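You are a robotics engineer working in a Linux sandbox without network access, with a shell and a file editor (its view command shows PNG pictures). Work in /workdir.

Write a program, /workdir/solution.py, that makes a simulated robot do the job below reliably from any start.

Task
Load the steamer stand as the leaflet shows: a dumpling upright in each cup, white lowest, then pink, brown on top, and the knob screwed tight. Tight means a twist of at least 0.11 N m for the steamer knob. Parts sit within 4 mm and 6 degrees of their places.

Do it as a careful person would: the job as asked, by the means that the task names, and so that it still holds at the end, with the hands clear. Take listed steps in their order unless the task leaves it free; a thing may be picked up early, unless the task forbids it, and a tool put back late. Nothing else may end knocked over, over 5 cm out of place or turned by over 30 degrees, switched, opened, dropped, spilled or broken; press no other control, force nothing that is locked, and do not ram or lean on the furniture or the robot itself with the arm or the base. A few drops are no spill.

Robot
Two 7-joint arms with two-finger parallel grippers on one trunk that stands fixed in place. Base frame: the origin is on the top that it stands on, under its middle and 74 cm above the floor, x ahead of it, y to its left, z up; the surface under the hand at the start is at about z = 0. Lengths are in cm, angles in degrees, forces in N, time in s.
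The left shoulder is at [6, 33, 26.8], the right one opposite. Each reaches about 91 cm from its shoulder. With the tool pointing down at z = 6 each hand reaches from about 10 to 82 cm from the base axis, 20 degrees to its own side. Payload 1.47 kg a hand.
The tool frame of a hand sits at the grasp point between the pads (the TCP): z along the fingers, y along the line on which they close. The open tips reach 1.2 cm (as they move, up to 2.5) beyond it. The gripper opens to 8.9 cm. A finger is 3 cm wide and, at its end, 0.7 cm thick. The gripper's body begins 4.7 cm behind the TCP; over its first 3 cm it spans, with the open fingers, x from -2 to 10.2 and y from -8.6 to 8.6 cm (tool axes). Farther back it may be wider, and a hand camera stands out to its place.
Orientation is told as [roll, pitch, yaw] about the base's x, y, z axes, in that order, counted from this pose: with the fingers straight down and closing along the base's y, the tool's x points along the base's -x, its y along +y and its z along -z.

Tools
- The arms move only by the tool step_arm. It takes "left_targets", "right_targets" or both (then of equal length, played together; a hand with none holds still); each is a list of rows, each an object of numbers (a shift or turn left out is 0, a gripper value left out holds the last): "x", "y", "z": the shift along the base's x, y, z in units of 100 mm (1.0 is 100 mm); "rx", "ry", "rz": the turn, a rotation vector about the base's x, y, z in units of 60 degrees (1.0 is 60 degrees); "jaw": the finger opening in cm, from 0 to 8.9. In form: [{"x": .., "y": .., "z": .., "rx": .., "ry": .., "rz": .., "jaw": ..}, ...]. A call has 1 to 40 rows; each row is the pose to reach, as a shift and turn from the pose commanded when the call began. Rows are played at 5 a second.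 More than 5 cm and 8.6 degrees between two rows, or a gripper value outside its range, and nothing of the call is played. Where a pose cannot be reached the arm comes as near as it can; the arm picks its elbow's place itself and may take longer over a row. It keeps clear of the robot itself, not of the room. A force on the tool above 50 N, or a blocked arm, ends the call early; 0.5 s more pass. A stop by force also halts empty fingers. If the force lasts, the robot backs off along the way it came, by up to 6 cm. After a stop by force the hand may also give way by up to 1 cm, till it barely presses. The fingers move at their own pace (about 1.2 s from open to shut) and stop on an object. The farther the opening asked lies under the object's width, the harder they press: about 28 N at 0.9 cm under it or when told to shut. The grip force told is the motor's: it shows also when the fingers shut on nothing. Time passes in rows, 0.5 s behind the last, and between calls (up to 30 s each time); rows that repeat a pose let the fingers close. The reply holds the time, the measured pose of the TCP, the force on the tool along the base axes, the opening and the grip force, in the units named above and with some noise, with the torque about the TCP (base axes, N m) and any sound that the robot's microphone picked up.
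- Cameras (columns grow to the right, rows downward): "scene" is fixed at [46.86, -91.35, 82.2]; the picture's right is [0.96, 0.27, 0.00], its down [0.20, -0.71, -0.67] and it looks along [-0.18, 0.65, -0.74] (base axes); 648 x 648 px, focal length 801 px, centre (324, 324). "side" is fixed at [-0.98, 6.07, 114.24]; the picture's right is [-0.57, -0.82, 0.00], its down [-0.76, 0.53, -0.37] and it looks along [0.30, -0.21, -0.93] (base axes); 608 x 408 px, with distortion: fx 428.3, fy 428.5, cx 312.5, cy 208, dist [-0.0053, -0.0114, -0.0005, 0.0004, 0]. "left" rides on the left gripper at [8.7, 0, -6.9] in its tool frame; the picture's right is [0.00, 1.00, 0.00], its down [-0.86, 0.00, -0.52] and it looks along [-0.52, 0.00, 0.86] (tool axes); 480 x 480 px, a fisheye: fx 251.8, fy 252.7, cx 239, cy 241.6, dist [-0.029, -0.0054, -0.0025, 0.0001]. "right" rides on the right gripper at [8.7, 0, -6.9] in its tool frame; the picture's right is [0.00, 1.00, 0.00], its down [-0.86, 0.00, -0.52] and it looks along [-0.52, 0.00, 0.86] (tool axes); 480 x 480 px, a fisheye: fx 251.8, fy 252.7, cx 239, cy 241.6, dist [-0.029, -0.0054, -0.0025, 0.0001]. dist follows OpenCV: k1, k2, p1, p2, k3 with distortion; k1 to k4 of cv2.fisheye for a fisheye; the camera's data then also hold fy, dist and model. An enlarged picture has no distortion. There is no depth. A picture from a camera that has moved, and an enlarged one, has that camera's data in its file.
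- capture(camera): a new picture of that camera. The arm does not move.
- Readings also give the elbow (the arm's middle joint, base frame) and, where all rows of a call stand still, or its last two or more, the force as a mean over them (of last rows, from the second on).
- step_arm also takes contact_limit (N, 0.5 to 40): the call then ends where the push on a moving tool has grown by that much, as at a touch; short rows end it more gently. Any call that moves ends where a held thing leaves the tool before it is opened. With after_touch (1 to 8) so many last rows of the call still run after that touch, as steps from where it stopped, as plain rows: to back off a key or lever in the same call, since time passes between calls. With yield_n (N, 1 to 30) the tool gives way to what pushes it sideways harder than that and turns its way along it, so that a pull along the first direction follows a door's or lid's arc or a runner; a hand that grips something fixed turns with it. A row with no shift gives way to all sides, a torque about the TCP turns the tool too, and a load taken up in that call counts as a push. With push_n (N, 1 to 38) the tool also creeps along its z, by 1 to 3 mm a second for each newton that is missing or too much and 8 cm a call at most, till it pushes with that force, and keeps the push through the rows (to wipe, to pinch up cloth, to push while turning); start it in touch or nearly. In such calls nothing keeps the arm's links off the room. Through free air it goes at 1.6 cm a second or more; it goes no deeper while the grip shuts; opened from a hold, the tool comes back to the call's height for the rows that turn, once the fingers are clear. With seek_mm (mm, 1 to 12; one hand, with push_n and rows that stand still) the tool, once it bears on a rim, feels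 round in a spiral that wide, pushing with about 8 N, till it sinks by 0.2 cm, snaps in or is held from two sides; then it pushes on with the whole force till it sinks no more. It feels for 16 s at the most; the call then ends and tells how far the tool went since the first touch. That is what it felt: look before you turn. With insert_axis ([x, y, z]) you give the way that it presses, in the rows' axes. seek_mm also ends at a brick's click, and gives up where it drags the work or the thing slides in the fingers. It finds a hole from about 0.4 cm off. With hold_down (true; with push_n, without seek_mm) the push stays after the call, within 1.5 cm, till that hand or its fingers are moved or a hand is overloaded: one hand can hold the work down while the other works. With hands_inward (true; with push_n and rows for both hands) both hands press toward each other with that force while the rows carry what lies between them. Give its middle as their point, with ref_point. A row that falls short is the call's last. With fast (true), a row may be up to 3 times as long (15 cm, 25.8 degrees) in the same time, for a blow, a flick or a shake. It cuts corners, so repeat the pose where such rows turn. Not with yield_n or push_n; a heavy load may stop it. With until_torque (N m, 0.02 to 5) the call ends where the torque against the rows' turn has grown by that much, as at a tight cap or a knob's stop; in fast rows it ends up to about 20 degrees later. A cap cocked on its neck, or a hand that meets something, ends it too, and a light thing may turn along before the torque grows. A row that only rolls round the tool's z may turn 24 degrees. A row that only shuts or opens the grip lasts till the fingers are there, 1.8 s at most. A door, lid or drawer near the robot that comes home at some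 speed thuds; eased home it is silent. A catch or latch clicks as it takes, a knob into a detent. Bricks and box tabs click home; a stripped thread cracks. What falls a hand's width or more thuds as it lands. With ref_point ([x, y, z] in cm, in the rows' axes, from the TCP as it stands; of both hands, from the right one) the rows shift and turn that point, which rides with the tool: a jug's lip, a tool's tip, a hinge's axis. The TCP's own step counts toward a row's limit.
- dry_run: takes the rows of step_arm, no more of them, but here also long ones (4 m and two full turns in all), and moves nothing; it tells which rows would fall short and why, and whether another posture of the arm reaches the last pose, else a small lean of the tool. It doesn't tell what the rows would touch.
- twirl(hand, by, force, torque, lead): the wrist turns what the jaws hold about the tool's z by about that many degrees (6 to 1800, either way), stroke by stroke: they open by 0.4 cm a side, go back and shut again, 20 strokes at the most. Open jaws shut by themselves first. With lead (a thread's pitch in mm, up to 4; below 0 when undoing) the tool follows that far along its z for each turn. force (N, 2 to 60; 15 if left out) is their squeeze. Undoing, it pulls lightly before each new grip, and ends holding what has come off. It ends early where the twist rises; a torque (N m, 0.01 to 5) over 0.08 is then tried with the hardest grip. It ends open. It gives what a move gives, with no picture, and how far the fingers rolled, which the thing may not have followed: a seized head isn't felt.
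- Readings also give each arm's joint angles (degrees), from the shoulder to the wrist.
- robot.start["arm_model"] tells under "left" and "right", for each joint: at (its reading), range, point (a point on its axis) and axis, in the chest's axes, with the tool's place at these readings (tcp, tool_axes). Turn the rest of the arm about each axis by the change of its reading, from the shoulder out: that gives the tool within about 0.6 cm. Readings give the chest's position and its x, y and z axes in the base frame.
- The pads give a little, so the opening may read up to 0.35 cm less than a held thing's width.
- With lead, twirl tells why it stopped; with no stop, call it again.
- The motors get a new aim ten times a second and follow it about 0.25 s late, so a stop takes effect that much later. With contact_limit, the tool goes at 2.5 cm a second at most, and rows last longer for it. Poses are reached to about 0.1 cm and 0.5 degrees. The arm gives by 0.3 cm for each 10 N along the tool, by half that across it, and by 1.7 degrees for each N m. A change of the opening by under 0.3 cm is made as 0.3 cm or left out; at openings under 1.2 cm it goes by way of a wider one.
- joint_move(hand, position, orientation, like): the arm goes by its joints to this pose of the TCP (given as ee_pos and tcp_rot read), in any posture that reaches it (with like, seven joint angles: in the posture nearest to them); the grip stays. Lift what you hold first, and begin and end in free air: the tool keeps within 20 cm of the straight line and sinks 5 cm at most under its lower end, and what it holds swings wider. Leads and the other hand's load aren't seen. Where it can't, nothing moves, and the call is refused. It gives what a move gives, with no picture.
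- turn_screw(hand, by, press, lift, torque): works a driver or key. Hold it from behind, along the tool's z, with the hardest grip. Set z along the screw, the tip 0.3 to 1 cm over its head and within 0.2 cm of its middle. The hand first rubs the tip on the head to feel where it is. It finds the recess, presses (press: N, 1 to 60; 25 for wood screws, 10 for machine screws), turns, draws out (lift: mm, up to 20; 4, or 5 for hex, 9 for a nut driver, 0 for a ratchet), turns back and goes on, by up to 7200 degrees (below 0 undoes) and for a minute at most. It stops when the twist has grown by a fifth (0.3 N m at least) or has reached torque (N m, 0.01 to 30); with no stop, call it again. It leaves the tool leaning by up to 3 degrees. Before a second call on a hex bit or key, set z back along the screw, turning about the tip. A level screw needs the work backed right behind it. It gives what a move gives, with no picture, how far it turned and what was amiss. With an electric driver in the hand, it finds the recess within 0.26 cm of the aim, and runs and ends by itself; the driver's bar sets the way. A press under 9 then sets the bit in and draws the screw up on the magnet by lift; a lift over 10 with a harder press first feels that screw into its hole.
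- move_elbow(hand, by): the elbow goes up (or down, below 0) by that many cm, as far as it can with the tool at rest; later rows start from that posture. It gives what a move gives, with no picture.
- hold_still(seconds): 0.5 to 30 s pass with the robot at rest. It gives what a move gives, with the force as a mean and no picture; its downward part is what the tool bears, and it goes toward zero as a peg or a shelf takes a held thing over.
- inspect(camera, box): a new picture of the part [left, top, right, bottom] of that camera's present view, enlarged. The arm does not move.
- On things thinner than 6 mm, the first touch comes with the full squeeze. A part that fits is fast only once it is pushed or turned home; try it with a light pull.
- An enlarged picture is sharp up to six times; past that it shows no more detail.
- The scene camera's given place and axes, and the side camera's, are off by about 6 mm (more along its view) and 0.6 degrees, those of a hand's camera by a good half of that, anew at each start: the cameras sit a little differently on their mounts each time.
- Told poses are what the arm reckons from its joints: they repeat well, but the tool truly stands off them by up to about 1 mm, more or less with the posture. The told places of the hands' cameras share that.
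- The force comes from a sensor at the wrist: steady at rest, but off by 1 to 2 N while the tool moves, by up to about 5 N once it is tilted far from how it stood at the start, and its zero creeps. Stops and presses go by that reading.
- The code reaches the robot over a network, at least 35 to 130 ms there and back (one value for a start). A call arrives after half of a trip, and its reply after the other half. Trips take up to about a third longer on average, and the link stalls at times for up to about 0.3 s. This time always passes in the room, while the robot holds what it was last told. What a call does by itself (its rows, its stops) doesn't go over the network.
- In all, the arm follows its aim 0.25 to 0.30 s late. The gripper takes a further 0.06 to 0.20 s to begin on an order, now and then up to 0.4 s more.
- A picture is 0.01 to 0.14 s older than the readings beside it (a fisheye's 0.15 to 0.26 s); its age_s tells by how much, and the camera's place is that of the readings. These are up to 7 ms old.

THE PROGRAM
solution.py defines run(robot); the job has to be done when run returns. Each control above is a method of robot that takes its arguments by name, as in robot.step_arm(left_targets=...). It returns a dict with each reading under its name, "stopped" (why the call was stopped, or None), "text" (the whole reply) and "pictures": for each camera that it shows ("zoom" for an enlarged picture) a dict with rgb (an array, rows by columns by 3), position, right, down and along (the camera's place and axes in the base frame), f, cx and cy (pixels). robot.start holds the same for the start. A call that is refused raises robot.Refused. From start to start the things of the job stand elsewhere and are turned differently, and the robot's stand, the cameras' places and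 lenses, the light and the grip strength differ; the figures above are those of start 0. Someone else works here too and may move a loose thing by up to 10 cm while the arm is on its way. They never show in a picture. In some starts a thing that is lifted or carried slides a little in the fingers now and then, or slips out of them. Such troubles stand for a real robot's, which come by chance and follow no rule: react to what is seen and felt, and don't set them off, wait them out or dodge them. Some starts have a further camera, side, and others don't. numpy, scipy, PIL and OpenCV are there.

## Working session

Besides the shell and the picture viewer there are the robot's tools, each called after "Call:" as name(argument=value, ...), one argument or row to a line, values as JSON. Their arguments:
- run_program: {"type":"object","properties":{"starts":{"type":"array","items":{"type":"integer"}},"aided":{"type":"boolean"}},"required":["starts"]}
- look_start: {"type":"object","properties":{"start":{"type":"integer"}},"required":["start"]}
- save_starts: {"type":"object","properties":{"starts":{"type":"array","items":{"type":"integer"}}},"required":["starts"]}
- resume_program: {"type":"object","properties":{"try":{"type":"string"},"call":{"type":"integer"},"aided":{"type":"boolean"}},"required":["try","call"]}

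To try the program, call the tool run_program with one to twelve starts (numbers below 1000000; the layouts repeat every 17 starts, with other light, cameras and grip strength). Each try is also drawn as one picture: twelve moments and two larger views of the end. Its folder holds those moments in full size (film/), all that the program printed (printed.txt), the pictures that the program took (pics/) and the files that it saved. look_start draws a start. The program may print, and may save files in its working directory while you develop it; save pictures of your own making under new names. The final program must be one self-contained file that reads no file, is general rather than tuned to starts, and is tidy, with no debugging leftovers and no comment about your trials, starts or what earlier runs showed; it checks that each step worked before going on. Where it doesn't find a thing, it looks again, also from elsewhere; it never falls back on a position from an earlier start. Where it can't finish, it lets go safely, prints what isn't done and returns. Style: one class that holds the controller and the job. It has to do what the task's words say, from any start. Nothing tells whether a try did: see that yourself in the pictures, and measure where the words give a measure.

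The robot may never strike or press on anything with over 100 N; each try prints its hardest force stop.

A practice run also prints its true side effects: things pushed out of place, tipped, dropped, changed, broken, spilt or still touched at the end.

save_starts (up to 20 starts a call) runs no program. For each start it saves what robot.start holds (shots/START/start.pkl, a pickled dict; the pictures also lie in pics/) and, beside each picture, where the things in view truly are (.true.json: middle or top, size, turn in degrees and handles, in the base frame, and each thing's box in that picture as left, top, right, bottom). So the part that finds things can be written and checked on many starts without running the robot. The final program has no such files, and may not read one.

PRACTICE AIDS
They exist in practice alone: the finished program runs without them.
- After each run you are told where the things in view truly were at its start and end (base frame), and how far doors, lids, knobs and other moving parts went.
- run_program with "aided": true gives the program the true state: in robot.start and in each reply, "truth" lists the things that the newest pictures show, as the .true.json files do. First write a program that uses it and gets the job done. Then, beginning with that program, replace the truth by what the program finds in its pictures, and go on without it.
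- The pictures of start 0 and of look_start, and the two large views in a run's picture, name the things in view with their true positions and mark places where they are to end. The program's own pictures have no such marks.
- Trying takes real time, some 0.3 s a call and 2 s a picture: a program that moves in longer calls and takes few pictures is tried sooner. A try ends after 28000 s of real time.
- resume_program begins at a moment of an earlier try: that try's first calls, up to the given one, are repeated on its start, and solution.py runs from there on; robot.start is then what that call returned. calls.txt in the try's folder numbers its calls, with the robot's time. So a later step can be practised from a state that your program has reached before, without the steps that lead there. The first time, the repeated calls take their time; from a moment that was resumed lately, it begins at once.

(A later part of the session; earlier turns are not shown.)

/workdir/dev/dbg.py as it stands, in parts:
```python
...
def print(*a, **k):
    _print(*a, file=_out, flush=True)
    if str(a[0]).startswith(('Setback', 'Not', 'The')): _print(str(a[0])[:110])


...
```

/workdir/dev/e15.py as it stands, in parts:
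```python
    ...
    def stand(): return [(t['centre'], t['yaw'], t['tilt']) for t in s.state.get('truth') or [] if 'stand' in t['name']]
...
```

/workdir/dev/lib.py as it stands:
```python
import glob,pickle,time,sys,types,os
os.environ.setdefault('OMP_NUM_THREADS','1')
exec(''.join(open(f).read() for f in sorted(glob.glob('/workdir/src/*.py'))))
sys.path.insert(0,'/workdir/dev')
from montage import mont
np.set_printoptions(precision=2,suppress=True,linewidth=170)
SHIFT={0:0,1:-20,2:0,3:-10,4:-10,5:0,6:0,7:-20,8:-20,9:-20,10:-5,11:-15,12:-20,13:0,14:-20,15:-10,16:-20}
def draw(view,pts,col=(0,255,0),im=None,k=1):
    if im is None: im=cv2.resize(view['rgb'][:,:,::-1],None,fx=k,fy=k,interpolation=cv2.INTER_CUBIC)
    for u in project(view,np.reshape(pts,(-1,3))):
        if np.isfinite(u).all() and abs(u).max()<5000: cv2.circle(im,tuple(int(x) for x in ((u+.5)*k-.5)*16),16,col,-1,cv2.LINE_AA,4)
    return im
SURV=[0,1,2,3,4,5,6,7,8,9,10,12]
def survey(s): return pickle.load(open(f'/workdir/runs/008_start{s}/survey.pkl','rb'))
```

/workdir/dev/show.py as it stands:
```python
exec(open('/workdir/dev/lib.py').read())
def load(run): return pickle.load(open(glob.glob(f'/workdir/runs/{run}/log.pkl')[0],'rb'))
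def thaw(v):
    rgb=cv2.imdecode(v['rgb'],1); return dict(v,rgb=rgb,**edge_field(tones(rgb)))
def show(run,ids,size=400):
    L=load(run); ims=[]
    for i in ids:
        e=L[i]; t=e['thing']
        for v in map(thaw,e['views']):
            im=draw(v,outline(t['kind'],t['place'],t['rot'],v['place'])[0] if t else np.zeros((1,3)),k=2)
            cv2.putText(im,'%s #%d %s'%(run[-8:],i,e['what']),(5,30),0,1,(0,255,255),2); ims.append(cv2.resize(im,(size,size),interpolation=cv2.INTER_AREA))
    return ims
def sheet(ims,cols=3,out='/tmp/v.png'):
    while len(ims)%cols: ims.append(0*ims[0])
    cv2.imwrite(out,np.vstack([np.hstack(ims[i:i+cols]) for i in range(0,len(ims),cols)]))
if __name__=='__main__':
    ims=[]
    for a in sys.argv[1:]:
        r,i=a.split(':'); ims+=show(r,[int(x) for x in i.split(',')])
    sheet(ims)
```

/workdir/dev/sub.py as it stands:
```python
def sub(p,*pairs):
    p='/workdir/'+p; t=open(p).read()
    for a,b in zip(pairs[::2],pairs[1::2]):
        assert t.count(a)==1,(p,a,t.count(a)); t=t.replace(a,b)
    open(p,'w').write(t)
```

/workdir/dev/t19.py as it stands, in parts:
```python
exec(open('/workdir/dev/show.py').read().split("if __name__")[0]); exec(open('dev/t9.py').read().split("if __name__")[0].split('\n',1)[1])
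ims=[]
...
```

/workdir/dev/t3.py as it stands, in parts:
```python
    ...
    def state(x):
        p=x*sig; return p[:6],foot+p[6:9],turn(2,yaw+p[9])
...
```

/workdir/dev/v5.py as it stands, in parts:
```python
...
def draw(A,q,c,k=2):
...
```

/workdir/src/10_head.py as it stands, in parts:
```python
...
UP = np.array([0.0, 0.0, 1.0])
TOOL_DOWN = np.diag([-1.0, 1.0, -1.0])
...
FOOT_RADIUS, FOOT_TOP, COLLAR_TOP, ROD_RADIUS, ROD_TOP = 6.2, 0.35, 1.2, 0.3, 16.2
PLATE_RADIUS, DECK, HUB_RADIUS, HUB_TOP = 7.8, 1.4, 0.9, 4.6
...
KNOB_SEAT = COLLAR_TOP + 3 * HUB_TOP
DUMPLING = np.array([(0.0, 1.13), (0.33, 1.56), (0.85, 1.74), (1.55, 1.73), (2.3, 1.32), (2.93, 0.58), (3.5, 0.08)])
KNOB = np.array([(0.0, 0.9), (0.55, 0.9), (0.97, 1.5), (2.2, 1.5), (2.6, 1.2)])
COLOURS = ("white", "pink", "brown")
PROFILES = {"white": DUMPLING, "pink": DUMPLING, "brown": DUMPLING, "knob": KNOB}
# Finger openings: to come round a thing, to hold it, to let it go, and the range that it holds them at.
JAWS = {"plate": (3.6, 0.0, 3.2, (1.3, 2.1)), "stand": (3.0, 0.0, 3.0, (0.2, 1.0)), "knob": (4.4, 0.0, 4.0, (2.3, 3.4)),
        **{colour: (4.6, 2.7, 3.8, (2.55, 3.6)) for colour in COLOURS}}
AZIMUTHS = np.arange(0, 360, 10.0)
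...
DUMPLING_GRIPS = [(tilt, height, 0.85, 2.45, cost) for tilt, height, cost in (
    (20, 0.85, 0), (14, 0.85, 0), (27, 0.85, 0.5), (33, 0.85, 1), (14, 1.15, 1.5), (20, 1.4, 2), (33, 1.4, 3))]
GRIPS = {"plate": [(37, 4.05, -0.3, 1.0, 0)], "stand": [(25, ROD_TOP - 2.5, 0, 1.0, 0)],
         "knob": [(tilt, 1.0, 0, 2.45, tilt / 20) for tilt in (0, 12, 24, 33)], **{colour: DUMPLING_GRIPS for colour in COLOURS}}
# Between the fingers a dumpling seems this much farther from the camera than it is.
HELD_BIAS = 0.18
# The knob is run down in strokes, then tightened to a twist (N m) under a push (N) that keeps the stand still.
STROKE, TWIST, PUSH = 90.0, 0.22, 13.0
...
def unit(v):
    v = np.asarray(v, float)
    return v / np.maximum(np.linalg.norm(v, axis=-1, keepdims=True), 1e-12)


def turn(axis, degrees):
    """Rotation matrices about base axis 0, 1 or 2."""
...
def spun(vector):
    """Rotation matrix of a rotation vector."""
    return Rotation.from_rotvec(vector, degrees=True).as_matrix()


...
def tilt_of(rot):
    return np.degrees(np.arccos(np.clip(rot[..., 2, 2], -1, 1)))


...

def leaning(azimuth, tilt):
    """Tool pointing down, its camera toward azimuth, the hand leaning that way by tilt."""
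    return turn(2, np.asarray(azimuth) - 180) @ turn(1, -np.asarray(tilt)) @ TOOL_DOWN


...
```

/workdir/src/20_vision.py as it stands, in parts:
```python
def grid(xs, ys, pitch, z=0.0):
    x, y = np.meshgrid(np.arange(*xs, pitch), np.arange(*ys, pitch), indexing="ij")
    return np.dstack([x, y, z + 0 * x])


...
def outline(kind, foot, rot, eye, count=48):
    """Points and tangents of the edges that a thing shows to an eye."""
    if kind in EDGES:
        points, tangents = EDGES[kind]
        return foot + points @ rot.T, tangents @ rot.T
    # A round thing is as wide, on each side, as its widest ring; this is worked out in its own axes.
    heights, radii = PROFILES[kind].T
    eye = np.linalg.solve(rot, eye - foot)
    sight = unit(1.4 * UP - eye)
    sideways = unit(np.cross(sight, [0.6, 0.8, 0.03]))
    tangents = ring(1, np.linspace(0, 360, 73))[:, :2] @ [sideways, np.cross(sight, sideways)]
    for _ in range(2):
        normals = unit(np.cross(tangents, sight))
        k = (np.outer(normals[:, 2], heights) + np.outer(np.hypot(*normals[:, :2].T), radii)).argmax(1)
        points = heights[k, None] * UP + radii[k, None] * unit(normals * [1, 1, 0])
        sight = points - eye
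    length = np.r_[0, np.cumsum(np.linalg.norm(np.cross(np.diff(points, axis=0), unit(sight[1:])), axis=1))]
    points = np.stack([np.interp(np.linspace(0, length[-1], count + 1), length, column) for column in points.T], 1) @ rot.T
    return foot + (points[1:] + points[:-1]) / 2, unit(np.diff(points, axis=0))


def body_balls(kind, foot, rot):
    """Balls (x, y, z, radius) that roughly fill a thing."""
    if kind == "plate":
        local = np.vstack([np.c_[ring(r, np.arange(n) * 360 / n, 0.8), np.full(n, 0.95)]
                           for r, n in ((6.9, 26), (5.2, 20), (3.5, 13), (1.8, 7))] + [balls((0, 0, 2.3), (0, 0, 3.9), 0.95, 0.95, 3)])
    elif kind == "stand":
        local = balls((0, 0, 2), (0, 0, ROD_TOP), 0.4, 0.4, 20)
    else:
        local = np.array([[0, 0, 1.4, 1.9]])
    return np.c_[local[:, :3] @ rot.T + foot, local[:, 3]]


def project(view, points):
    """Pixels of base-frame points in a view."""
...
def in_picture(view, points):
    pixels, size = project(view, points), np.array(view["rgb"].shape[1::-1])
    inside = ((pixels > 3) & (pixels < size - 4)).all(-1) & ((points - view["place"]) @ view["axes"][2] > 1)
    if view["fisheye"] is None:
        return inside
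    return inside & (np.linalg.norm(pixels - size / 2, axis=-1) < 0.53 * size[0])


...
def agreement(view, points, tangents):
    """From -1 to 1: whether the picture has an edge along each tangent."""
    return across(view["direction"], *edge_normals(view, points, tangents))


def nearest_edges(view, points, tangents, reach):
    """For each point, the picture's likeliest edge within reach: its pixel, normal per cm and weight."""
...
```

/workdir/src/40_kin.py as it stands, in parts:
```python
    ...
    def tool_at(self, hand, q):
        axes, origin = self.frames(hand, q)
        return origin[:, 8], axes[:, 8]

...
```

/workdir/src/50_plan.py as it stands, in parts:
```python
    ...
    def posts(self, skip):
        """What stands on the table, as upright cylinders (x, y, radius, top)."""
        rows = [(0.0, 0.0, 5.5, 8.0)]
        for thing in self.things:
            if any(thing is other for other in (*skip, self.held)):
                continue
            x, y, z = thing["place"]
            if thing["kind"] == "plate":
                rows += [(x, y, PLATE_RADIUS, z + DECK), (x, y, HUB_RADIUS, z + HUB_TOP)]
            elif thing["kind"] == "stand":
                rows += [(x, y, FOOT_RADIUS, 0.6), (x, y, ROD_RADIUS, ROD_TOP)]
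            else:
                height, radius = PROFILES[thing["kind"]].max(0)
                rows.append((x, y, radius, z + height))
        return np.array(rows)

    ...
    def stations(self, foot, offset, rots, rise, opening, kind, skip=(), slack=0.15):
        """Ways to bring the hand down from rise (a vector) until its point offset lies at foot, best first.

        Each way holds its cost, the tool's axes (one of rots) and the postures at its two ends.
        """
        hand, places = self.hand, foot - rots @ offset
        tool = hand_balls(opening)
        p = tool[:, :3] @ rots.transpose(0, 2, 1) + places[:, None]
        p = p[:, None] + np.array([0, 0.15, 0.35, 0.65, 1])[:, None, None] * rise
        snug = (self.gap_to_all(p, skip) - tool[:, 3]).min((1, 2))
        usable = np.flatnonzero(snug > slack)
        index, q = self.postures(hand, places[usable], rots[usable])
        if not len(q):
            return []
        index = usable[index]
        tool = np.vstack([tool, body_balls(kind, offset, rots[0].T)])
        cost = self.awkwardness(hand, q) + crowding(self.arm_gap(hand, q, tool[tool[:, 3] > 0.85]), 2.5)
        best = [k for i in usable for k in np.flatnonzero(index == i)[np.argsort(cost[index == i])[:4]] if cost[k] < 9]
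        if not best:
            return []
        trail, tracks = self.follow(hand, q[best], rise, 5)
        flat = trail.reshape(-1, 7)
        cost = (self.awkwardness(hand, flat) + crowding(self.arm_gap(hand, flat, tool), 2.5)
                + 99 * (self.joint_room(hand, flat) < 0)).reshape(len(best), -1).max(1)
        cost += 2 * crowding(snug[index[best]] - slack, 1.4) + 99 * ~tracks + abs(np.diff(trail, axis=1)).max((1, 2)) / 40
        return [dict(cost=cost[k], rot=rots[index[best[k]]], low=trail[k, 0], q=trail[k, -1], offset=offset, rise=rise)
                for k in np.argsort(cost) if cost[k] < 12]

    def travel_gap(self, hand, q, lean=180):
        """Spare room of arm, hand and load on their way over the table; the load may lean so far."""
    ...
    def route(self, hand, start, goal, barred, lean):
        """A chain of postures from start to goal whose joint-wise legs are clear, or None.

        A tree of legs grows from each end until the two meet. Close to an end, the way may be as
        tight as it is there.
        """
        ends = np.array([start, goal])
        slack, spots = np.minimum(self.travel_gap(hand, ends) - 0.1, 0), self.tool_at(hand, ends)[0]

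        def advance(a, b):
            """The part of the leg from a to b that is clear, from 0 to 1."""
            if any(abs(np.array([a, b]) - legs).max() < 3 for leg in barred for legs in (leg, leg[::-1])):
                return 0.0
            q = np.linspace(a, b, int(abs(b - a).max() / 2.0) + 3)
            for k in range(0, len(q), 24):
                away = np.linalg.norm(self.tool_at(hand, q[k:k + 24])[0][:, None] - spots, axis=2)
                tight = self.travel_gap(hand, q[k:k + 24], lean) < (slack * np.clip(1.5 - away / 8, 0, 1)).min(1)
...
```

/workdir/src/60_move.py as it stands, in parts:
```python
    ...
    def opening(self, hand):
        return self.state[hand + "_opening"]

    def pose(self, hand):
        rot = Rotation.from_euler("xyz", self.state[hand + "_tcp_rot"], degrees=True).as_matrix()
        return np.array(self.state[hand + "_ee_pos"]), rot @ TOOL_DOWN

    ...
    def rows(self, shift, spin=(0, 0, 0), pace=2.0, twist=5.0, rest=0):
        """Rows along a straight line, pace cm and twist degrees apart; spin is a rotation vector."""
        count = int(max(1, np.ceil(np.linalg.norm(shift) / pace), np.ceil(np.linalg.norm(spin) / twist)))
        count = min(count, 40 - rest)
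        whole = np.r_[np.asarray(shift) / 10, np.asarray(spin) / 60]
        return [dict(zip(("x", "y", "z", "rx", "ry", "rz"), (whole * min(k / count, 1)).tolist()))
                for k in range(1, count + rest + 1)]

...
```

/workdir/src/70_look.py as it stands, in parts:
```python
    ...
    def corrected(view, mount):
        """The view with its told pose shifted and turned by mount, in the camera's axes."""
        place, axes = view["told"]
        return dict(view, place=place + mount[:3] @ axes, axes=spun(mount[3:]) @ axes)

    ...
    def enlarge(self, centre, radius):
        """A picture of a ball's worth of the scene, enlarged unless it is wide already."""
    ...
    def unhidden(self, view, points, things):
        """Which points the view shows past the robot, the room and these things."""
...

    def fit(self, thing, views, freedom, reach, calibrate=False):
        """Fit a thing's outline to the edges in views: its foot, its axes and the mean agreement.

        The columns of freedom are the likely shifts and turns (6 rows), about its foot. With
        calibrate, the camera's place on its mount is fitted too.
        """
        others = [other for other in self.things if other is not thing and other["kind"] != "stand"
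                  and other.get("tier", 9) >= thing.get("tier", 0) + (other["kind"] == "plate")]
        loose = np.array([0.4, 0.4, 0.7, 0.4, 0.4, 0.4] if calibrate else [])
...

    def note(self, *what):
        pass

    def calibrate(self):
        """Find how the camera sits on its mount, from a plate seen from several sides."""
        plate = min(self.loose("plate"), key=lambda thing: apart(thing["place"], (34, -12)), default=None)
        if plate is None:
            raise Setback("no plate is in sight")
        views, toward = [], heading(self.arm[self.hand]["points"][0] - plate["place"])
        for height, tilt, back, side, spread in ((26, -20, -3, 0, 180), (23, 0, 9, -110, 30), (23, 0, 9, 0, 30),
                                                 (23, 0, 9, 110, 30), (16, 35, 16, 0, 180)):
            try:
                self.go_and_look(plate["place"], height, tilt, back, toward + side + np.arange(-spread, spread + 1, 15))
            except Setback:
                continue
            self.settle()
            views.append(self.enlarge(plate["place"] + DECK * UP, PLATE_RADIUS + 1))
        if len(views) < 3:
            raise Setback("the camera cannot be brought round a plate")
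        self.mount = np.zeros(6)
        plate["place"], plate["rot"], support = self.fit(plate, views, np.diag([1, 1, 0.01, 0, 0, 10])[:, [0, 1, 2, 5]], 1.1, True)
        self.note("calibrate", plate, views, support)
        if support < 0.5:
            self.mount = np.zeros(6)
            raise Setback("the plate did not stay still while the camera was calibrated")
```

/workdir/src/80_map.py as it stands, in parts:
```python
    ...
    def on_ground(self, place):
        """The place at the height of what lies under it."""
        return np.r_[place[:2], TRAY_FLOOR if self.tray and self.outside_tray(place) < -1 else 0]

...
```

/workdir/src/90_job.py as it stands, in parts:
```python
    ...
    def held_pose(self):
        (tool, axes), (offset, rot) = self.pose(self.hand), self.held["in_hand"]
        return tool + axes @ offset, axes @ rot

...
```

View /tmp/v.png

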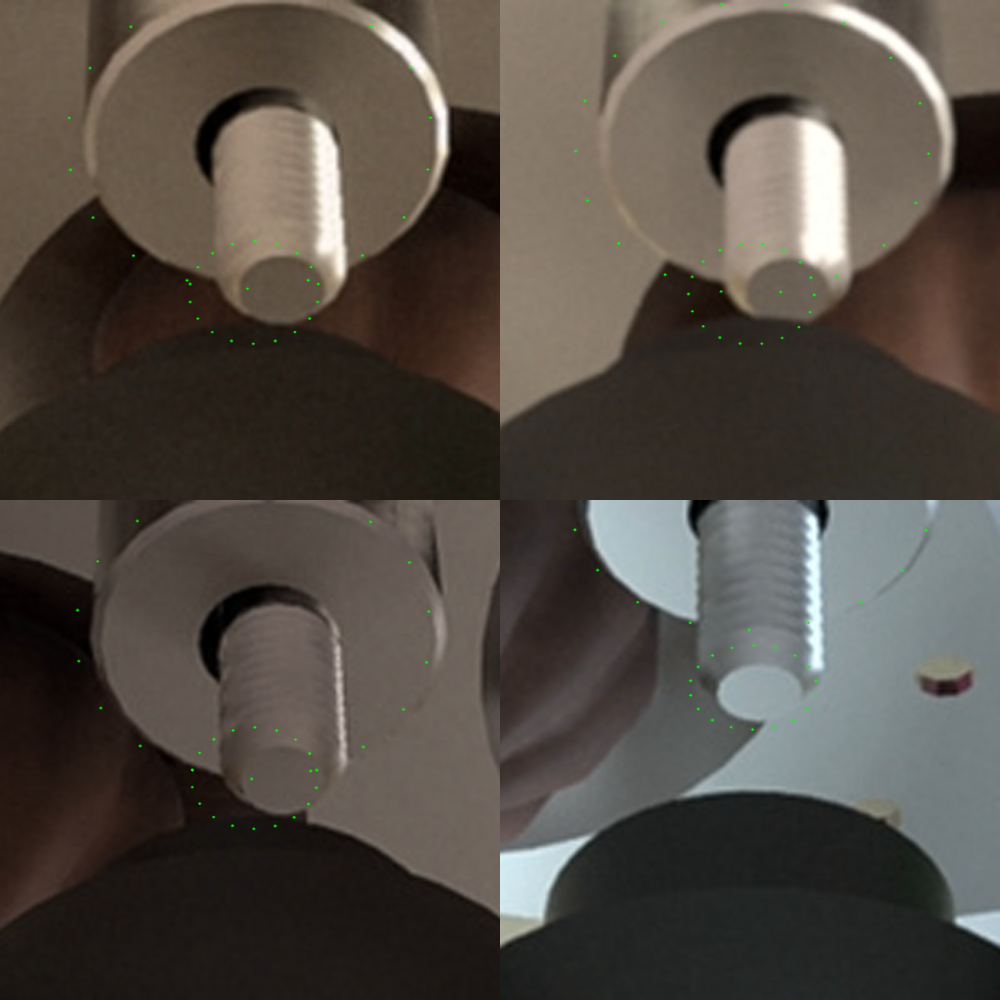

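```bash
cd /workdir; grep -h placed runs/033_start*/log.txt | awk '{print $5"/"$11}' | sort -n | tr '\n' ' '; echo; grep -n -B7 -A3 "not where it was" runs/033_start31/log.txt | cut -c1-170 | head -40; grep -h Setback runs/033_start*/log.txt | cut -c1-70 | sort | uniq -c | sort -rn; grep -h "down     plate" runs/033_start*/log.txt | awk '{print $8,$9}' | tr '\n' ' '
```

```text
0.02/0 0.03/0 0.05/0 0.06/0 0.07/0 0.09/0 0.09/0 0.11/0 0.11/0 0.11/1 0.11/2 0.13/0 0.13/0 0.13/0 0.14/0 0.15/0 0.15/0 0.15/0 0.15/0 0.15/0 0.15/0 0.16/0 0.16/0 0.16/1 0.17/1 0.18/0 0.18/1 0.19/0 0.19/0 0.19/1 0.20/0 0.20/0 0.20/0 0.20/0 0.21/0 0.21/0 0.21/0 0.22/0 0.22/0 0.22/0 0.22/0 0.23/0 0.23/0 0.23/0 0.24/0 0.24/0 0.24/0 0.24/1 0.25/0 0.25/1 0.25/1 0.26/0 0.27/0 0.27/2 0.27/3 0.28/0 0.28/0 0.28/1 0.28/1 0.29/0 0.29/0 0.29/1 0.29/2 0.30/0 0.30/0 0.30/1 0.31/0 0.31/0 0.31/1 0.31/1 0.31/1 0.32/0 0.32/4 0.33/1 0.33/1 0.34/0 0.34/1 0.34/2 0.34/3 0.39/1 0.40/3 0.43/4 0.73/115 
16-  64.0 c46 held     #6 plate [ 23.39 -35.01  17.19] sup 0.74 est-true [ 0.09  0.09 -0.01] tilt 0/0 dyaw -0
17-  64.0 c46 measure  #7 stand [ 23.26 -35.16   0.  ] sup 0.90 est-true [-0.04 -0.06  0.  ] tilt 0/0
18-  65.7 c48 held     #8 plate [ 23.21 -35.17  16.92] sup 0.74 est-true [0.02 0.03 0.02] tilt 0/0 dyaw 0
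19-  65.7 c48 measure  #9 stand [ 23.27 -35.16   0.  ] sup 0.89 est-true [-0.03 -0.06  0.  ] tilt 0/0
20-  74.7 c50   STOP step_arm stopped in row 32 (right hand): the force on the tool changed by as much as was asked; the comm [24.08, -35.26, 5.87] w 1.66 g 27.7
21-  74.7 c50 down     plate [ 23.29 -35.13   1.21] w 1.66 g 27.7 F [0.4, -0.1, -1.4] T [0.02, 0.05, -0.02]
22-  79.5 c54 measure  #10 plate [ 23.33 -35.22   1.24] sup 0.38 est-true [ 0.13 -0.02  0.04] tilt 0/0 dyaw -11
23:Setback: the stand is not where it was.
24-  94.3 c69 map      #11 17 counter -79.69999999999983 leaflet [ 55.  -55.8] st(23,-35) pl(42,-5) pl(18,-8) pi(30,-61) pi(39,-65) pi(42,-55) pi(25,-47) kn(37,-47) br(21
25- 101.2 c74 measure  #12 white [ 10.69 -46.92   0.  ] sup 0.86 est-true [-0.01 -0.02  0.  ] tilt 0/0
26- 103.0 c76 measure  #13 white [ 10.68 -46.89   0.  ] sup 0.75 est-true [-0.02  0.01  0.  ] tilt 0/0
     59 Setback: the white has slipped in the fingers.
     14 Setback: the knob does not go onto the rod.
      7 Setback: the plate has slipped in the fingers.
      7 Setback: the next part is not in sight.
      2 Setback: the right arm was stopped: stopped (right hand): the held thi
      2 Setback: the plate is not where it was.
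      2 Setback: the hand was stopped: stopped in row 5 (right hand): the held
      1 Setback: the white is not where it was.
      1 Setback: the stand is not where it was.
      1 Setback: the pink is not where it was.
      1 Setback: the pink has slipped in the fingers.
      1 Setback: the hand was stopped: stopped in row 4 (right hand): the held
      1 Setback: the fingers met something on their way to the pink.
1.18] w 5.78] w 10.41] w 1.15] w 1.26] w 10.21] w 5.86] w 1.18] w 15.86] w 5.82] w 10.39] w 1.23] w 5.83] w 10.41] w 1.22] w 1.25] w 5.81] w 10.38] w 1.17] w ] w 5.8 ] 1.21] w 5.77] w 15.98] w 10.42] w 1.21] w 1.16] w 
```

```bash
cd /workdir; rm -rf src_old; cp -r src src_old; cat > /tmp/ed.py <<'E'
import sys; sys.path.insert(0,'/workdir/dev')
from sub import sub
sub('src/10_head.py',
'''COLOURS = ("white", "pink", "brown")
PROFILES = {"white": DUMPLING, "pink": DUMPLING, "brown": DUMPLING, "knob": KNOB}
''','''ROD_END = np.array([(0.0, 0.3), (1.03, 0.3), (1.2, 0.19)])
COLOURS = ("white", "pink", "brown")
PROFILES = {"knob": KNOB, "rod": ROD_END, **{colour: DUMPLING for colour in COLOURS}}
# Small things: the height of their middle, the tilts that they lie at when toppled, the tilt that they stand up from.
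MIDDLE, TOPPLED, RIGHTING = 1.4, {"knob": (90, 180), **{colour: (137,) for colour in COLOURS}}, 30
''',
'(4.6, 2.7, 3.8, (2.55, 3.6))','(4.6, 2.55, 3.8, (2.4, 3.6))',
'''    (20, 0.85, 0), (14, 0.85, 0), (27, 0.85, 0.5), (33, 0.85, 1), (14, 1.15, 1.5), (20, 1.4, 2), (33, 1.4, 3))]''',
'''    (20, 0.85, 0), (14, 0.85, 0), (27, 0.85, 0.5), (33, 0.85, 1), (14, 1.1, 4))]''',
'''# Between the fingers a dumpling seems this much farther from the camera than it is.
HELD_BIAS = 0.18
''','''# How far the hand can lean at the table: away from its camera, and toward it.
LEANS = (-62, -54, -44, -30, -15, 0, 15, 30, 37, 43)
''',
'''def leaning(azimuth''','''def middle(thing):
    return thing["place"] + MIDDLE * thing["rot"][:, 2]


def underside(kind, rot):
    """Height of a thing's lowest point, counted from its foot."""
    if kind not in PROFILES:
        return 0.0
    heights, radii = PROFILES[kind].T
    return (heights * rot[2, 2] - radii * np.hypot(*rot[:2, 2])).min()


def resting(kind, spot, rot):
    """The foot of a thing with these axes that rests on a spot, its middle above it."""
    return spot - MIDDLE * rot[:, 2] * [1, 1, 0] - underside(kind, rot) * UP


def spot_under(thing):
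    return np.r_[middle(thing)[:2], thing["place"][2] + underside(thing["kind"], thing["rot"])]


def pivots(pivot, *turns):
    """Rows of shift and turn for turns (axis, degrees) about a point, which counts from a thing's foot."""
    return [np.r_[np.cross(pivot, axis * np.radians(size)), axis * size] for axis, size in turns]


def leaning(azimuth''')
sub('src/20_vision.py','sight = unit(1.4 * UP - eye)','sight = unit(heights.mean() * UP - eye)','[[0, 0, 1.4, 1.9]]','[[0, 0, MIDDLE, 1.9]]')
sub('src/50_plan.py',
'''            else:
                height, radius = PROFILES[thing["kind"]].max(0)
''','''            elif tilt_of(thing["rot"]) > 20:
                rows.append((*middle(thing)[:2], 2.0, middle(thing)[2] + 1.9))
            else:
                height, radius = PROFILES[thing["kind"]].max(0)
''',
'''        p = p[:, None] + np.array([0, 0.15''','''        aloft = (p[..., 2] - 1.3 * tool[:, 3]).min(1) > self.on_ground(foot)[2]
        p = p[:, None] + np.array([0, 0.15''',
'usable = np.flatnonzero(snug > slack)','usable = np.flatnonzero(aloft & (snug > slack))',
'''        slack, spots = np.minimum(self.travel_gap(hand, ends) - 0.1, 0), self.tool_at(hand, ends)[0]
''','''        slack, (spots, rots) = np.minimum(self.travel_gap(hand, ends) - 0.1, 0), self.tool_at(hand, ends)
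        if self.held is not None:
            lean += tilt_of(rots @ self.held["in_hand"][1]).max()
''')
t=open('/workdir/src/70_look.py').read()
a=t.index('    def fit(self'); b=t.index('    def note(self')
t=t[:a]+'''    def fit(self, thing, views, freedom, reach, shape=np.eye(3), calibrate=False):
        """Fit a thing's outline to the edges in views: its foot, its axes and the mean agreement.

        The rows of freedom are the likely shifts and turns, about its foot; shape squashes it.
        With calibrate, the camera's place on its mount is fitted too.
        """
        others = [other for other in self.things if other is not thing and other["kind"] != "stand"
                  and (other["kind"] != "plate" or other["place"][2] > thing["place"][2] + 1)]
        loose = np.array([0.4, 0.4, 0.7, 0.4, 0.4, 0.4] if calibrate else [])
        x = np.zeros(len(loose) + len(freedom))

        def unpack(x):
            change = x[len(loose):] @ np.array(freedom)
            mount = self.mount + x[:6] * loose if calibrate else self.mount
            foot, rot = thing["place"] + change[:3], spun(change[3:]) @ thing["rot"]
            seen = [self.corrected(view, mount) for view in views]
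            return mount, foot, rot, [(view, *outline(thing["kind"], foot, rot @ shape, view["place"])) for view in seen]

        def misfit(x):
            off = np.concatenate([((project(view, points) - pixels) * normals).sum(1) for (view, points, _), (pixels, normals, _)
                                  in zip(unpack(x)[3], edges)]) * 3 / reach
            return np.r_[weights * np.sign(off) * np.sqrt(np.log1p(off ** 2)), x * 0.7]

        while reach > 0.1:
            edges = [nearest_edges(*shown, reach) for shown in unpack(x)[3]]
            visible = np.concatenate([self.unhidden(view, points, others) for view, points, _ in unpack(x)[3]])
            weights = visible * np.concatenate([weight for *_, weight in edges])
            x = least_squares(misfit, x, method="lm", diff_step=1e-4, max_nfev=150).x
            reach *= 0.7
        self.mount, foot, rot, shown = unpack(x)
        support = np.concatenate([np.max([agreement(view, points + nudge, tangents) for nudge in
                                          np.outer([-0.06, 0, 0.06], [1, 1, 1])[:, None] * unit(np.cross(tangents, points - view["place"]))], 0)
                                  for view, points, tangents in shown])
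        return foot, rot, (support * visible).sum() / max(visible.sum(), 0.25 * len(visible))

    @staticmethod
    def search(kind, view, poses, shifts, shape=np.eye(3)):
        """Of these poses (foot, axes), each moved by these shifts, the one whose outline suits the view best."""
        best, shifts = (-9, *poses[0]), shifts.reshape(-1, 1, 3)
        for foot, rot in poses:
            points, tangents = outline(kind, foot, rot @ shape, view["place"])
            keep = in_picture(view, points)
            if keep.any():
                score = agreement(view, points[keep] + shifts, tangents[keep]).mean(1)
                if score.max() > best[0]:
                    best = score.max(), foot + shifts[score.argmax(), 0], rot
        return best[1:]

    def settled(self, thing, view, reach, rots):
        """The pose (foot, axes, agreement) of a thing at rest near its place, turned about as one of rots."""
        kind, before, spot = thing["kind"], dict(thing), spot_under(thing)
        thing["place"], thing["rot"] = self.search(kind, view, [(resting(kind, spot, rot), rot) for rot in rots],
                                                   grid((-reach, reach + 0.01), (-reach, reach + 0.01), 0.1))
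        axis, freedom = thing["rot"][:, 2], list(np.diag([0.5, 0.5, 0.02, 0, 0, 10])[[0, 1, 2, 5][:4 if kind == "plate" else 2]])
        if 20 < tilt_of(thing["rot"]) < 170:
            freedom += [np.r_[0.1 * UP, 0, 0, 0]] + pivots(MIDDLE * axis, (UP, 15), (unit(np.cross(axis, UP)), 4))
        found = self.fit(thing, [view], freedom, 0.3)
        thing.update(before)
        return found

    def measure(self, thing, view=None, reach=1.0, yaws=(0,)):
        """Look at a thing at rest and bring its pose up to date; False if it is not there."""
        kind = thing["kind"]
        view = view or self.enlarge(middle(thing), {"plate": PLATE_RADIUS, "stand": FOOT_RADIUS}.get(kind, 2.2) + reach)
        foot, rot, support = self.settled(thing, view, reach, [np.eye(3)] if kind in PROFILES else turn(2, yaws) @ thing["rot"])
        self.note("measure", dict(thing, place=foot, rot=rot), view, support)
        for tilt in TOPPLED.get(kind, ()):
            *pose, lying = self.settled(thing, view, reach, turn(2, np.arange(0, 360, 20)) @ turn(1, tilt))
            self.note("lying", dict(thing, place=pose[0], rot=pose[1]), lying)
            if lying > support + 0.1:
                (foot, rot), support = pose, lying
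        if support >= 0.45:
            thing.update(place=foot, rot=rot)
        return support >= 0.45

    def measure_held(self, view=None, standing=False):
        """Look at the thing in the fingers and bring its pose there up to date; False if it is not seen."""
        thing, (tool, axes) = self.held, self.pose(self.hand)
        kind, (foot, rot) = thing["kind"], self.held_pose()
        plate, across, level = kind == "plate", axes[:, 1], np.cross(axes[:, 1], UP)
        view = view or self.enlarge(foot + MIDDLE * rot[:, 2], 9 if plate else 3.2)
        squash = max(1 - self.opening(self.hand) / 3.37, 0) * (kind in COLOURS)
        shape = np.eye(3) - squash * np.outer(across @ rot, across @ rot)
        shifts = [0.1 * across] + ([0.2 * level, 0.2 * UP] if plate else [0.2 * level] if standing else [0.3 * UP])
        turns = [(across, 3 if plate else 2)] + [(axes[:, 0], 0.5), (rot[:, 2], 3)] * plate
        pinch = tool + axes[:, 2] * 1.5 - foot
        freedom = [np.r_[shift, 0, 0, 0] for shift in shifts] + pivots(pinch, *turns)
        thing.update(place=foot, rot=rot)
        found = self.fit(thing, [view], freedom, 0.5, shape)
        if found[2] < 0.55 and not standing:
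            # It may have sagged, swung or spun between the fingers.
            swings = [spun(across * swing) @ spun(rot[:, 2] * spin) for swing in range(-21, 22, 3)
                      for spin in (range(-42, 43, 6) if plate else (0,))]
            thing["place"], thing["rot"] = self.search(kind, view, [(foot + pinch - swing @ pinch, swing @ rot) for swing in swings],
                                                       np.outer(np.arange(-1.8, 0.5, 0.1), UP), shape)
            found = max(found, self.fit(thing, [view], freedom, 0.5, shape), key=lambda found: found[2])
        self.note("held", dict(thing, place=found[0], rot=found[1]), view, found[2])
        if found[2] >= 0.42:
            foot, rot = found[:2]
        thing.update(place=foot, rot=rot, in_hand=((foot - tool) @ axes, axes.T @ rot))
        return found[2] >= 0.42

    def measure_rod(self):
        """Where the end of the rod stands in the hub of the top plate, which leaves it some play."""
        rod = dict(kind="rod", place=self.stand["place"] + KNOB_SEAT * UP, rot=np.eye(3))
        view = self.enlarge(rod["place"] + 0.6 * UP, 1.6)
        rod["place"] = self.search("rod", view, [(rod["place"], rod["rot"])], grid((-0.24, 0.25), (-0.24, 0.25), 0.03))[0]
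        foot, _, support = self.fit(rod, [view], np.diag([0.05, 0.05, 0, 0, 0, 0])[:2], 0.11)
        self.note("rod", dict(rod, place=foot), view, support)
        return foot * [1, 1, 0] if support > 0.4 else self.stand["place"]

'''+t[b:]
t=t.replace('np.diag([1, 1, 0.01, 0, 0, 10])[:, [0, 1, 2, 5]], 1.1, True)','np.diag([1, 1, 0.01, 0, 0, 10])[[0, 1, 2, 5]], 1.1,\n                                                         calibrate=True)')
open('/workdir/src/70_look.py','w').write(t)
E
python /tmp/ed.py; cat dev/t19.py; cat dev/t9.py | head -20
```

```text
exec(open('/workdir/dev/show.py').read().split("if __name__")[0]); exec(open('dev/t9.py').read().split("if __name__")[0].split('\n',1)[1])
ims=[]
for run in sys.argv[1:]:
    for e in load(run):
        if e['what']!='filled': continue
        s=offline(0); s.mount=e['mount']; s.blocks=e['blocks']; top=e['thing']; s.things=e['things']+[top]; v=thaw(e['views'][0]); s.plates=[top]; s.stand=[t for t in s.things if t['kind']=='stand'][0]
        s.measure_stack(v); im=None
        for d in s.things:
            if 'cup' in d and d['tier']==top['tier']:
                T=min([x for x in e['truth'] if d['kind'] in x['name']],key=lambda x:np.linalg.norm(x['centre']-d['place']-1.6*UP))
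                seat=s.seat(d['cup']); d['place']=seat; ok=s.measure(d,v,0.7); f,r,sup=s.fit(d,[v],np.diag([0.3,0.3,0,0,0,0])[:,:2],0.2)
                print(run,d['kind'],ok,'%.2f'%sup,'off',(d['place']-seat)[:2],'err',(d['place']-T['centre'])[:2],T['tilt'])
                im=draw(v,outline(d['kind'],d['place'],d['rot'],v['place'])[0],im=im,k=2)
        ims.append(cv2.resize(im,(450,450),interpolation=cv2.INTER_AREA))
sheet(ims)
exec(open('dev/lib.py').read())
def offline(n):
    d=pickle.load(open(f'shots/{n}/start.pkl','rb')); return Steamer(types.SimpleNamespace(start=d))
def prep(v,m): v.update(edge_field(tones(v['rgb']))); return Steamer.corrected(v,m)
if __name__=='__main__':
  for n in SURV:
    o=survey(n); s=offline(n); s.mount=pickle.load(open(f'dev/mount{n}.pkl','rb'))*float(sys.argv[1]); V=[prep(v,s.mount) for v in o['survey']]; t0=time.time()
    s.map_room(V); t1=time.time(); s.map_things(V)
    T=[(t['name'].replace('steamer ','').replace(' dumpling',''),np.array([*t['centre'][:2],t['foot_top_z'][0]]),t['yaw']) for t in o['truth']]
    err=[min([np.linalg.norm(t['place']-c) for t in s.things if t['kind']==k]+[99]) for k,c,y in T]
    yaw=[wrap(heading(min(s.loose('plate'),key=lambda t:apart(t['place'],c))['rot'][:,0])-y,90) for k,c,y in T if k=='plate']
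    print(n,len(s.things),'maxerr %.2f'%max(err),np.array(yaw),'leaflet',s.leaflet[0]-[0,SHIFT[n],0],'%.0f'%heading(s.leaflet[1][:,0]),'counter %.1f %.1f'%(s.blocks[3][0][0],s.blocks[3][1][1]-SHIFT[n]),'tray',s.tray[0]-[0,SHIFT[n],0],'%.0f'%heading(s.tray[1][:,0]),'%.1f+%.1fs'%(t1-t0,time.time()-t1))
    s.mount=np.zeros(6); pl=min(s.loose('plate'),key=lambda t:apart(t['place'],o['calib'][0][0]['place']))
    f,R,sup=s.fit(pl,[prep(v,s.mount) for _,v in o['calib']],np.diag([1,1,.01,0,0,10])[:,[0,1,2,5]],1.1,True); print('     mount',s.mount,f-o['calib'][0][0]['place'],'%.2f'%sup)
```

```bash
cd /workdir; cat > dev/replay.py <<'E'
exec(open('/workdir/dev/show.py').read().split("if __name__")[0])
class Replay(Steamer):
    def note(s,what,*a): s.notes.append((what,*a))
    def enlarge(s,*a): return s.v
    def capture(s): return s.v
_d=pickle.load(open('/workdir/shots/0/start.pkl','rb')); _s=Replay(types.SimpleNamespace(start=_d))
def at(e,k=0):
    s=_s; s.notes=[]; v=s.v=thaw(e['views'][k])
    for key in ('mount','blocks','leaflet','tray','border'): setattr(s,key,e[key])
    s.things=[dict(t) for t in e['things']]; t=e['thing'] and dict(e['thing'])
    if t: s.things.append(t)
    s.stand=([x for x in s.things if x['kind']=='stand']+[None])[0]; s.plates=sorted([x for x in s.things if x['kind']=='plate' and 'tier' in x],key=lambda x:x['tier']); s.held=None
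    p,R=v['tool']; s.state.update(right_ee_pos=p,right_tcp_rot=Rotation.from_matrix(R@TOOL_DOWN).as_euler('xyz',degrees=True),right_opening=v['opening'])
    return s,t
def true(e,t):
    c=t['place']+t['rot'][:,2]*{'plate':2.3,'stand':8.1}.get(t['kind'],1.6)
    return min([x for x in e['truth'] or [] if t['kind'] in x['name']],key=lambda x:np.linalg.norm(x['centre']-c),default=None)
E
cat > /tmp/t22.py <<'E'
exec(open('/workdir/dev/replay.py').read())
rng=np.random.default_rng(0); out={}
for n in (18,22,24,25,27,30,31):
    for i,e in enumerate(load('033_start%d'%n)):
        if e['what']!='held' or e['thing']['kind'] not in COLOURS or i%2: continue
        T=true(e,e['thing'])
        if T is None or np.linalg.norm(T['centre']-e['thing']['place']-1.6*UP)>1: continue
        s,t=at(e); p,R=s.v['tool']; st=bool(t['place'][2]<0.6 and p[2]<5); lv=np.cross(R[:,1],UP)
        foot=T['centre']-1.6*UP+np.r_[rng.normal(0,.03,2),0]; s.held=t; t['in_hand']=((foot-p)@R,R.T)
        s.measure_held(s.v,st); d=t['place']+1.6*t['rot'][:,2]-T['centre']
        out.setdefault(st,[]).append([d@lv,d@R[:,1],d[2],tilt_of(t['rot']),T['tilt'],s.notes[-1][-1]])
for k,a in out.items(): a=np.array(a); print(k,len(a),a.mean(0),a.std(0),abs(a).max(0),np.sort(a[:,-1])[:8])
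E
cat > /tmp/t23.py <<'E'
exec(open('/workdir/dev/replay.py').read())
ims=[]
for n in (18,24,25,27,31):
    for i,e in enumerate(load('033_start%d'%n)):
        if e['what']=='held' and e['thing']['kind']=='knob' and 17.2<e['thing']['place'][2]<19.5:
            s,t=at(e); s.things.remove(t) if 0 else None; s.things=[x for x in s.things if x is not t]
            f=s.measure_rod(); _,rod,v,sup=s.notes[-1]; R=v['tool'][1]; d=f-s.stand['place']
            print(n,i,'%.1f'%t['place'][2],'out %.2f side %.2f sup %.2f'%(d@np.cross(R[:,1],UP),d@R[:,1],sup),f[:2],true(e,s.stand)['centre'][:2])
            if len(ims)<12 and i%3==0 or n>25:
                c=project(v,rod['place']+.6*UP).astype(int); y0=max(c[1]-70,0); im=draw(v,outline('rod',rod['place'],rod['rot'],v['place'])[0],k=3)
                ims.append(cv2.resize(im[y0*3:(y0+150)*3,(c[0]-75)*3:(c[0]+75)*3],(300,300)))
sheet(ims[-12:],4)
E
python /tmp/t22.py > /tmp/o22 2>&1 & python /tmp/t23.py; wait; cat /tmp/o22
```

```text
18 145 19.0 out 0.01 side 0.07 sup 0.88 [ 23.55 -33.79] [23.5, -33.8]
18 148 17.5 out 0.03 side 0.13 sup 0.89 [ 23.51 -33.8 ] [23.5, -33.8]
18 151 17.5 out -0.02 side 0.08 sup 0.85 [ 23.56 -33.79] [23.5, -33.8]
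18 154 17.5 out -0.02 side 0.16 sup 0.83 [ 23.54 -33.83] [23.5, -33.8]
18 164 19.0 out -0.00 side 0.20 sup 0.87 [ 23.57 -33.8 ] [23.5, -33.8]
18 167 17.5 out 0.02 side 0.11 sup 0.87 [ 23.56 -33.8 ] [23.5, -33.8]
18 170 17.5 out 0.04 side 0.12 sup 0.81 [ 23.52 -33.79] [23.5, -33.8]
18 173 17.5 out 0.09 side 0.12 sup 0.81 [ 23.48 -33.8 ] [23.5, -33.8]
18 183 19.0 out -0.18 side 0.17 sup 0.82 [ 23.55 -33.8 ] [23.5, -33.8]
18 188 17.6 out -0.05 side 0.14 sup 0.78 [ 23.6  -33.81] [23.5, -33.8]
18 191 17.6 out -0.04 side 0.09 sup 0.80 [ 23.6  -33.79] [23.5, -33.8]
18 201 18.9 out 0.25 side 0.08 sup 0.85 [ 23.54 -33.79] [23.5, -33.8]
18 206 17.6 out 0.01 side 0.12 sup 0.90 [ 23.53 -33.8 ] [23.5, -33.8]
18 209 17.5 out 0.03 side 0.11 sup 0.79 [ 23.51 -33.79] [23.5, -33.8]
18 219 19.0 out 0.02 side 0.20 sup 0.85 [ 23.55 -33.79] [23.5, -33.8]
18 222 17.5 out -0.02 side 0.12 sup 0.82 [ 23.58 -33.8 ] [23.5, -33.8]
18 225 17.5 out -0.01 side 0.10 sup 0.88 [ 23.57 -33.79] [23.5, -33.8]
18 228 17.6 out 0.02 side 0.12 sup 0.85 [ 23.56 -33.8 ] [23.5, -33.8]
18 238 19.0 out -0.22 side -0.18 sup 0.55 [ 24.04 -33.26] [23.5, -33.8]
18 243 17.5 out 0.04 side 0.09 sup 0.77 [ 23.51 -33.77] [23.5, -33.8]
18 246 17.6 out 0.01 side 0.14 sup 0.86 [ 23.55 -33.81] [23.5, -33.8]
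18 256 19.0 out 0.20 side 0.18 sup 0.71 [ 23.53 -33.76] [23.5, -33.8]
18 261 17.6 out -0.07 side 0.11 sup 0.81 [ 23.54 -33.8 ] [23.5, -33.8]
18 264 17.6 out 0.00 side 0.08 sup 0.83 [ 23.53 -33.75] [23.5, -33.8]
18 274 19.0 out 0.05 side 0.01 sup 0.89 [ 23.55 -33.8 ] [23.5, -33.8]
18 279 17.5 out 0.03 side 0.10 sup 0.88 [ 23.53 -33.79] [23.5, -33.8]
18 282 17.5 out -0.02 side 0.10 sup 0.88 [ 23.57 -33.8 ] [23.5, -33.8]
18 292 19.1 out 0.19 side 0.19 sup 0.70 [ 23.53 -33.77] [23.5, -33.8]
18 297 17.5 out 0.02 side 0.08 sup 0.82 [ 23.53 -33.75] [23.5, -33.8]
18 300 17.6 out 0.01 side 0.11 sup 0.78 [ 23.52 -33.75] [23.5, -33.8]
24 160 19.0 out 0.07 side 0.06 sup 0.87 [ 22.69 -28.4 ] [22.7, -28.5]
24 163 17.6 out 0.03 side 0.17 sup 0.86 [ 22.68 -28.42] [22.7, -28.5]
24 166 17.7 out 0.08 side 0.14 sup 0.87 [ 22.67 -28.39] [22.7, -28.5]
24 169 17.6 out 0.04 side 0.14 sup 0.88 [ 22.69 -28.4 ] [22.7, -28.5]
24 179 19.1 out 0.11 side -0.12 sup 0.79 [ 22.71 -28.47] [22.7, -28.5]
24 184 17.7 out 0.12 side 0.14 sup 0.84 [ 22.66 -28.47] [22.7, -28.5]
24 187 17.6 out 0.08 side 0.09 sup 0.85 [ 22.67 -28.45] [22.7, -28.5]
24 197 19.1 out 0.06 side 0.28 sup 0.81 [ 22.69 -28.46] [22.7, -28.5]
24 202 17.6 out 0.05 side 0.12 sup 0.81 [ 22.68 -28.48] [22.7, -28.5]
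24 205 17.7 out 0.08 side 0.12 sup 0.84 [ 22.67 -28.48] [22.7, -28.5]
24 215 18.9 out 0.28 side 0.12 sup 0.80 [ 22.7  -28.47] [22.7, -28.5]
24 220 17.7 out 0.08 side 0.14 sup 0.86 [ 22.68 -28.47] [22.7, -28.5]
24 223 17.7 out 0.09 side 0.10 sup 0.83 [ 22.68 -28.44] [22.7, -28.5]
25 145 19.0 out -0.01 side 0.09 sup 0.79 [ 29.06 -31.2 ] [29.1, -31.2]
25 148 17.7 out 0.00 side 0.13 sup 0.78 [ 29.05 -31.2 ] [29.1, -31.2]
25 151 17.6 out 0.02 side 0.11 sup 0.82 [ 29.01 -31.21] [29.1, -31.2]
25 154 17.6 out 0.01 side 0.13 sup 0.83 [ 29.01 -31.2 ] [29.1, -31.2]
25 164 19.0 out -0.12 side 0.02 sup 0.58 [ 29.04 -31.12] [29.1, -31.2]
25 167 17.6 out -0.04 side 0.07 sup 0.78 [ 29.01 -31.14] [29.1, -31.2]
25 170 17.6 out 0.03 side 0.06 sup 0.79 [ 28.97 -31.1 ] [29.1, -31.2]
25 173 17.5 out 0.01 side 0.02 sup 0.74 [ 29.  -31.1] [29.1, -31.2]
27 153 19.0 out 0.00 side 0.00 sup 0.00 [ 26.45 -17.35] [26.4, -17.4]
27 156 17.6 out 0.05 side 0.04 sup 0.75 [ 26.4  -17.34] [26.4, -17.4]
31 158 19.0 out -0.01 side -0.03 sup 0.92 [ 23.25 -35.14] [23.2, -35.2]
False 85 [0.   0.   0.03 0.77 1.33 0.88] [0.03 0.05 0.05 0.61 1.55 0.08] [0.1  0.13 0.16 2.56 7.   0.97] [0.59 0.68 0.73 0.73 0.74 0.75 0.76 0.76]
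True 42 [ 0.09 -0.   -0.    0.74  0.21  0.86] [0.06 0.05 0.01 0.51 0.41 0.06] [0.25 0.15 0.02 1.9  1.   0.93] [0.68 0.68 0.73 0.74 0.77 0.79 0.8  0.82]
```

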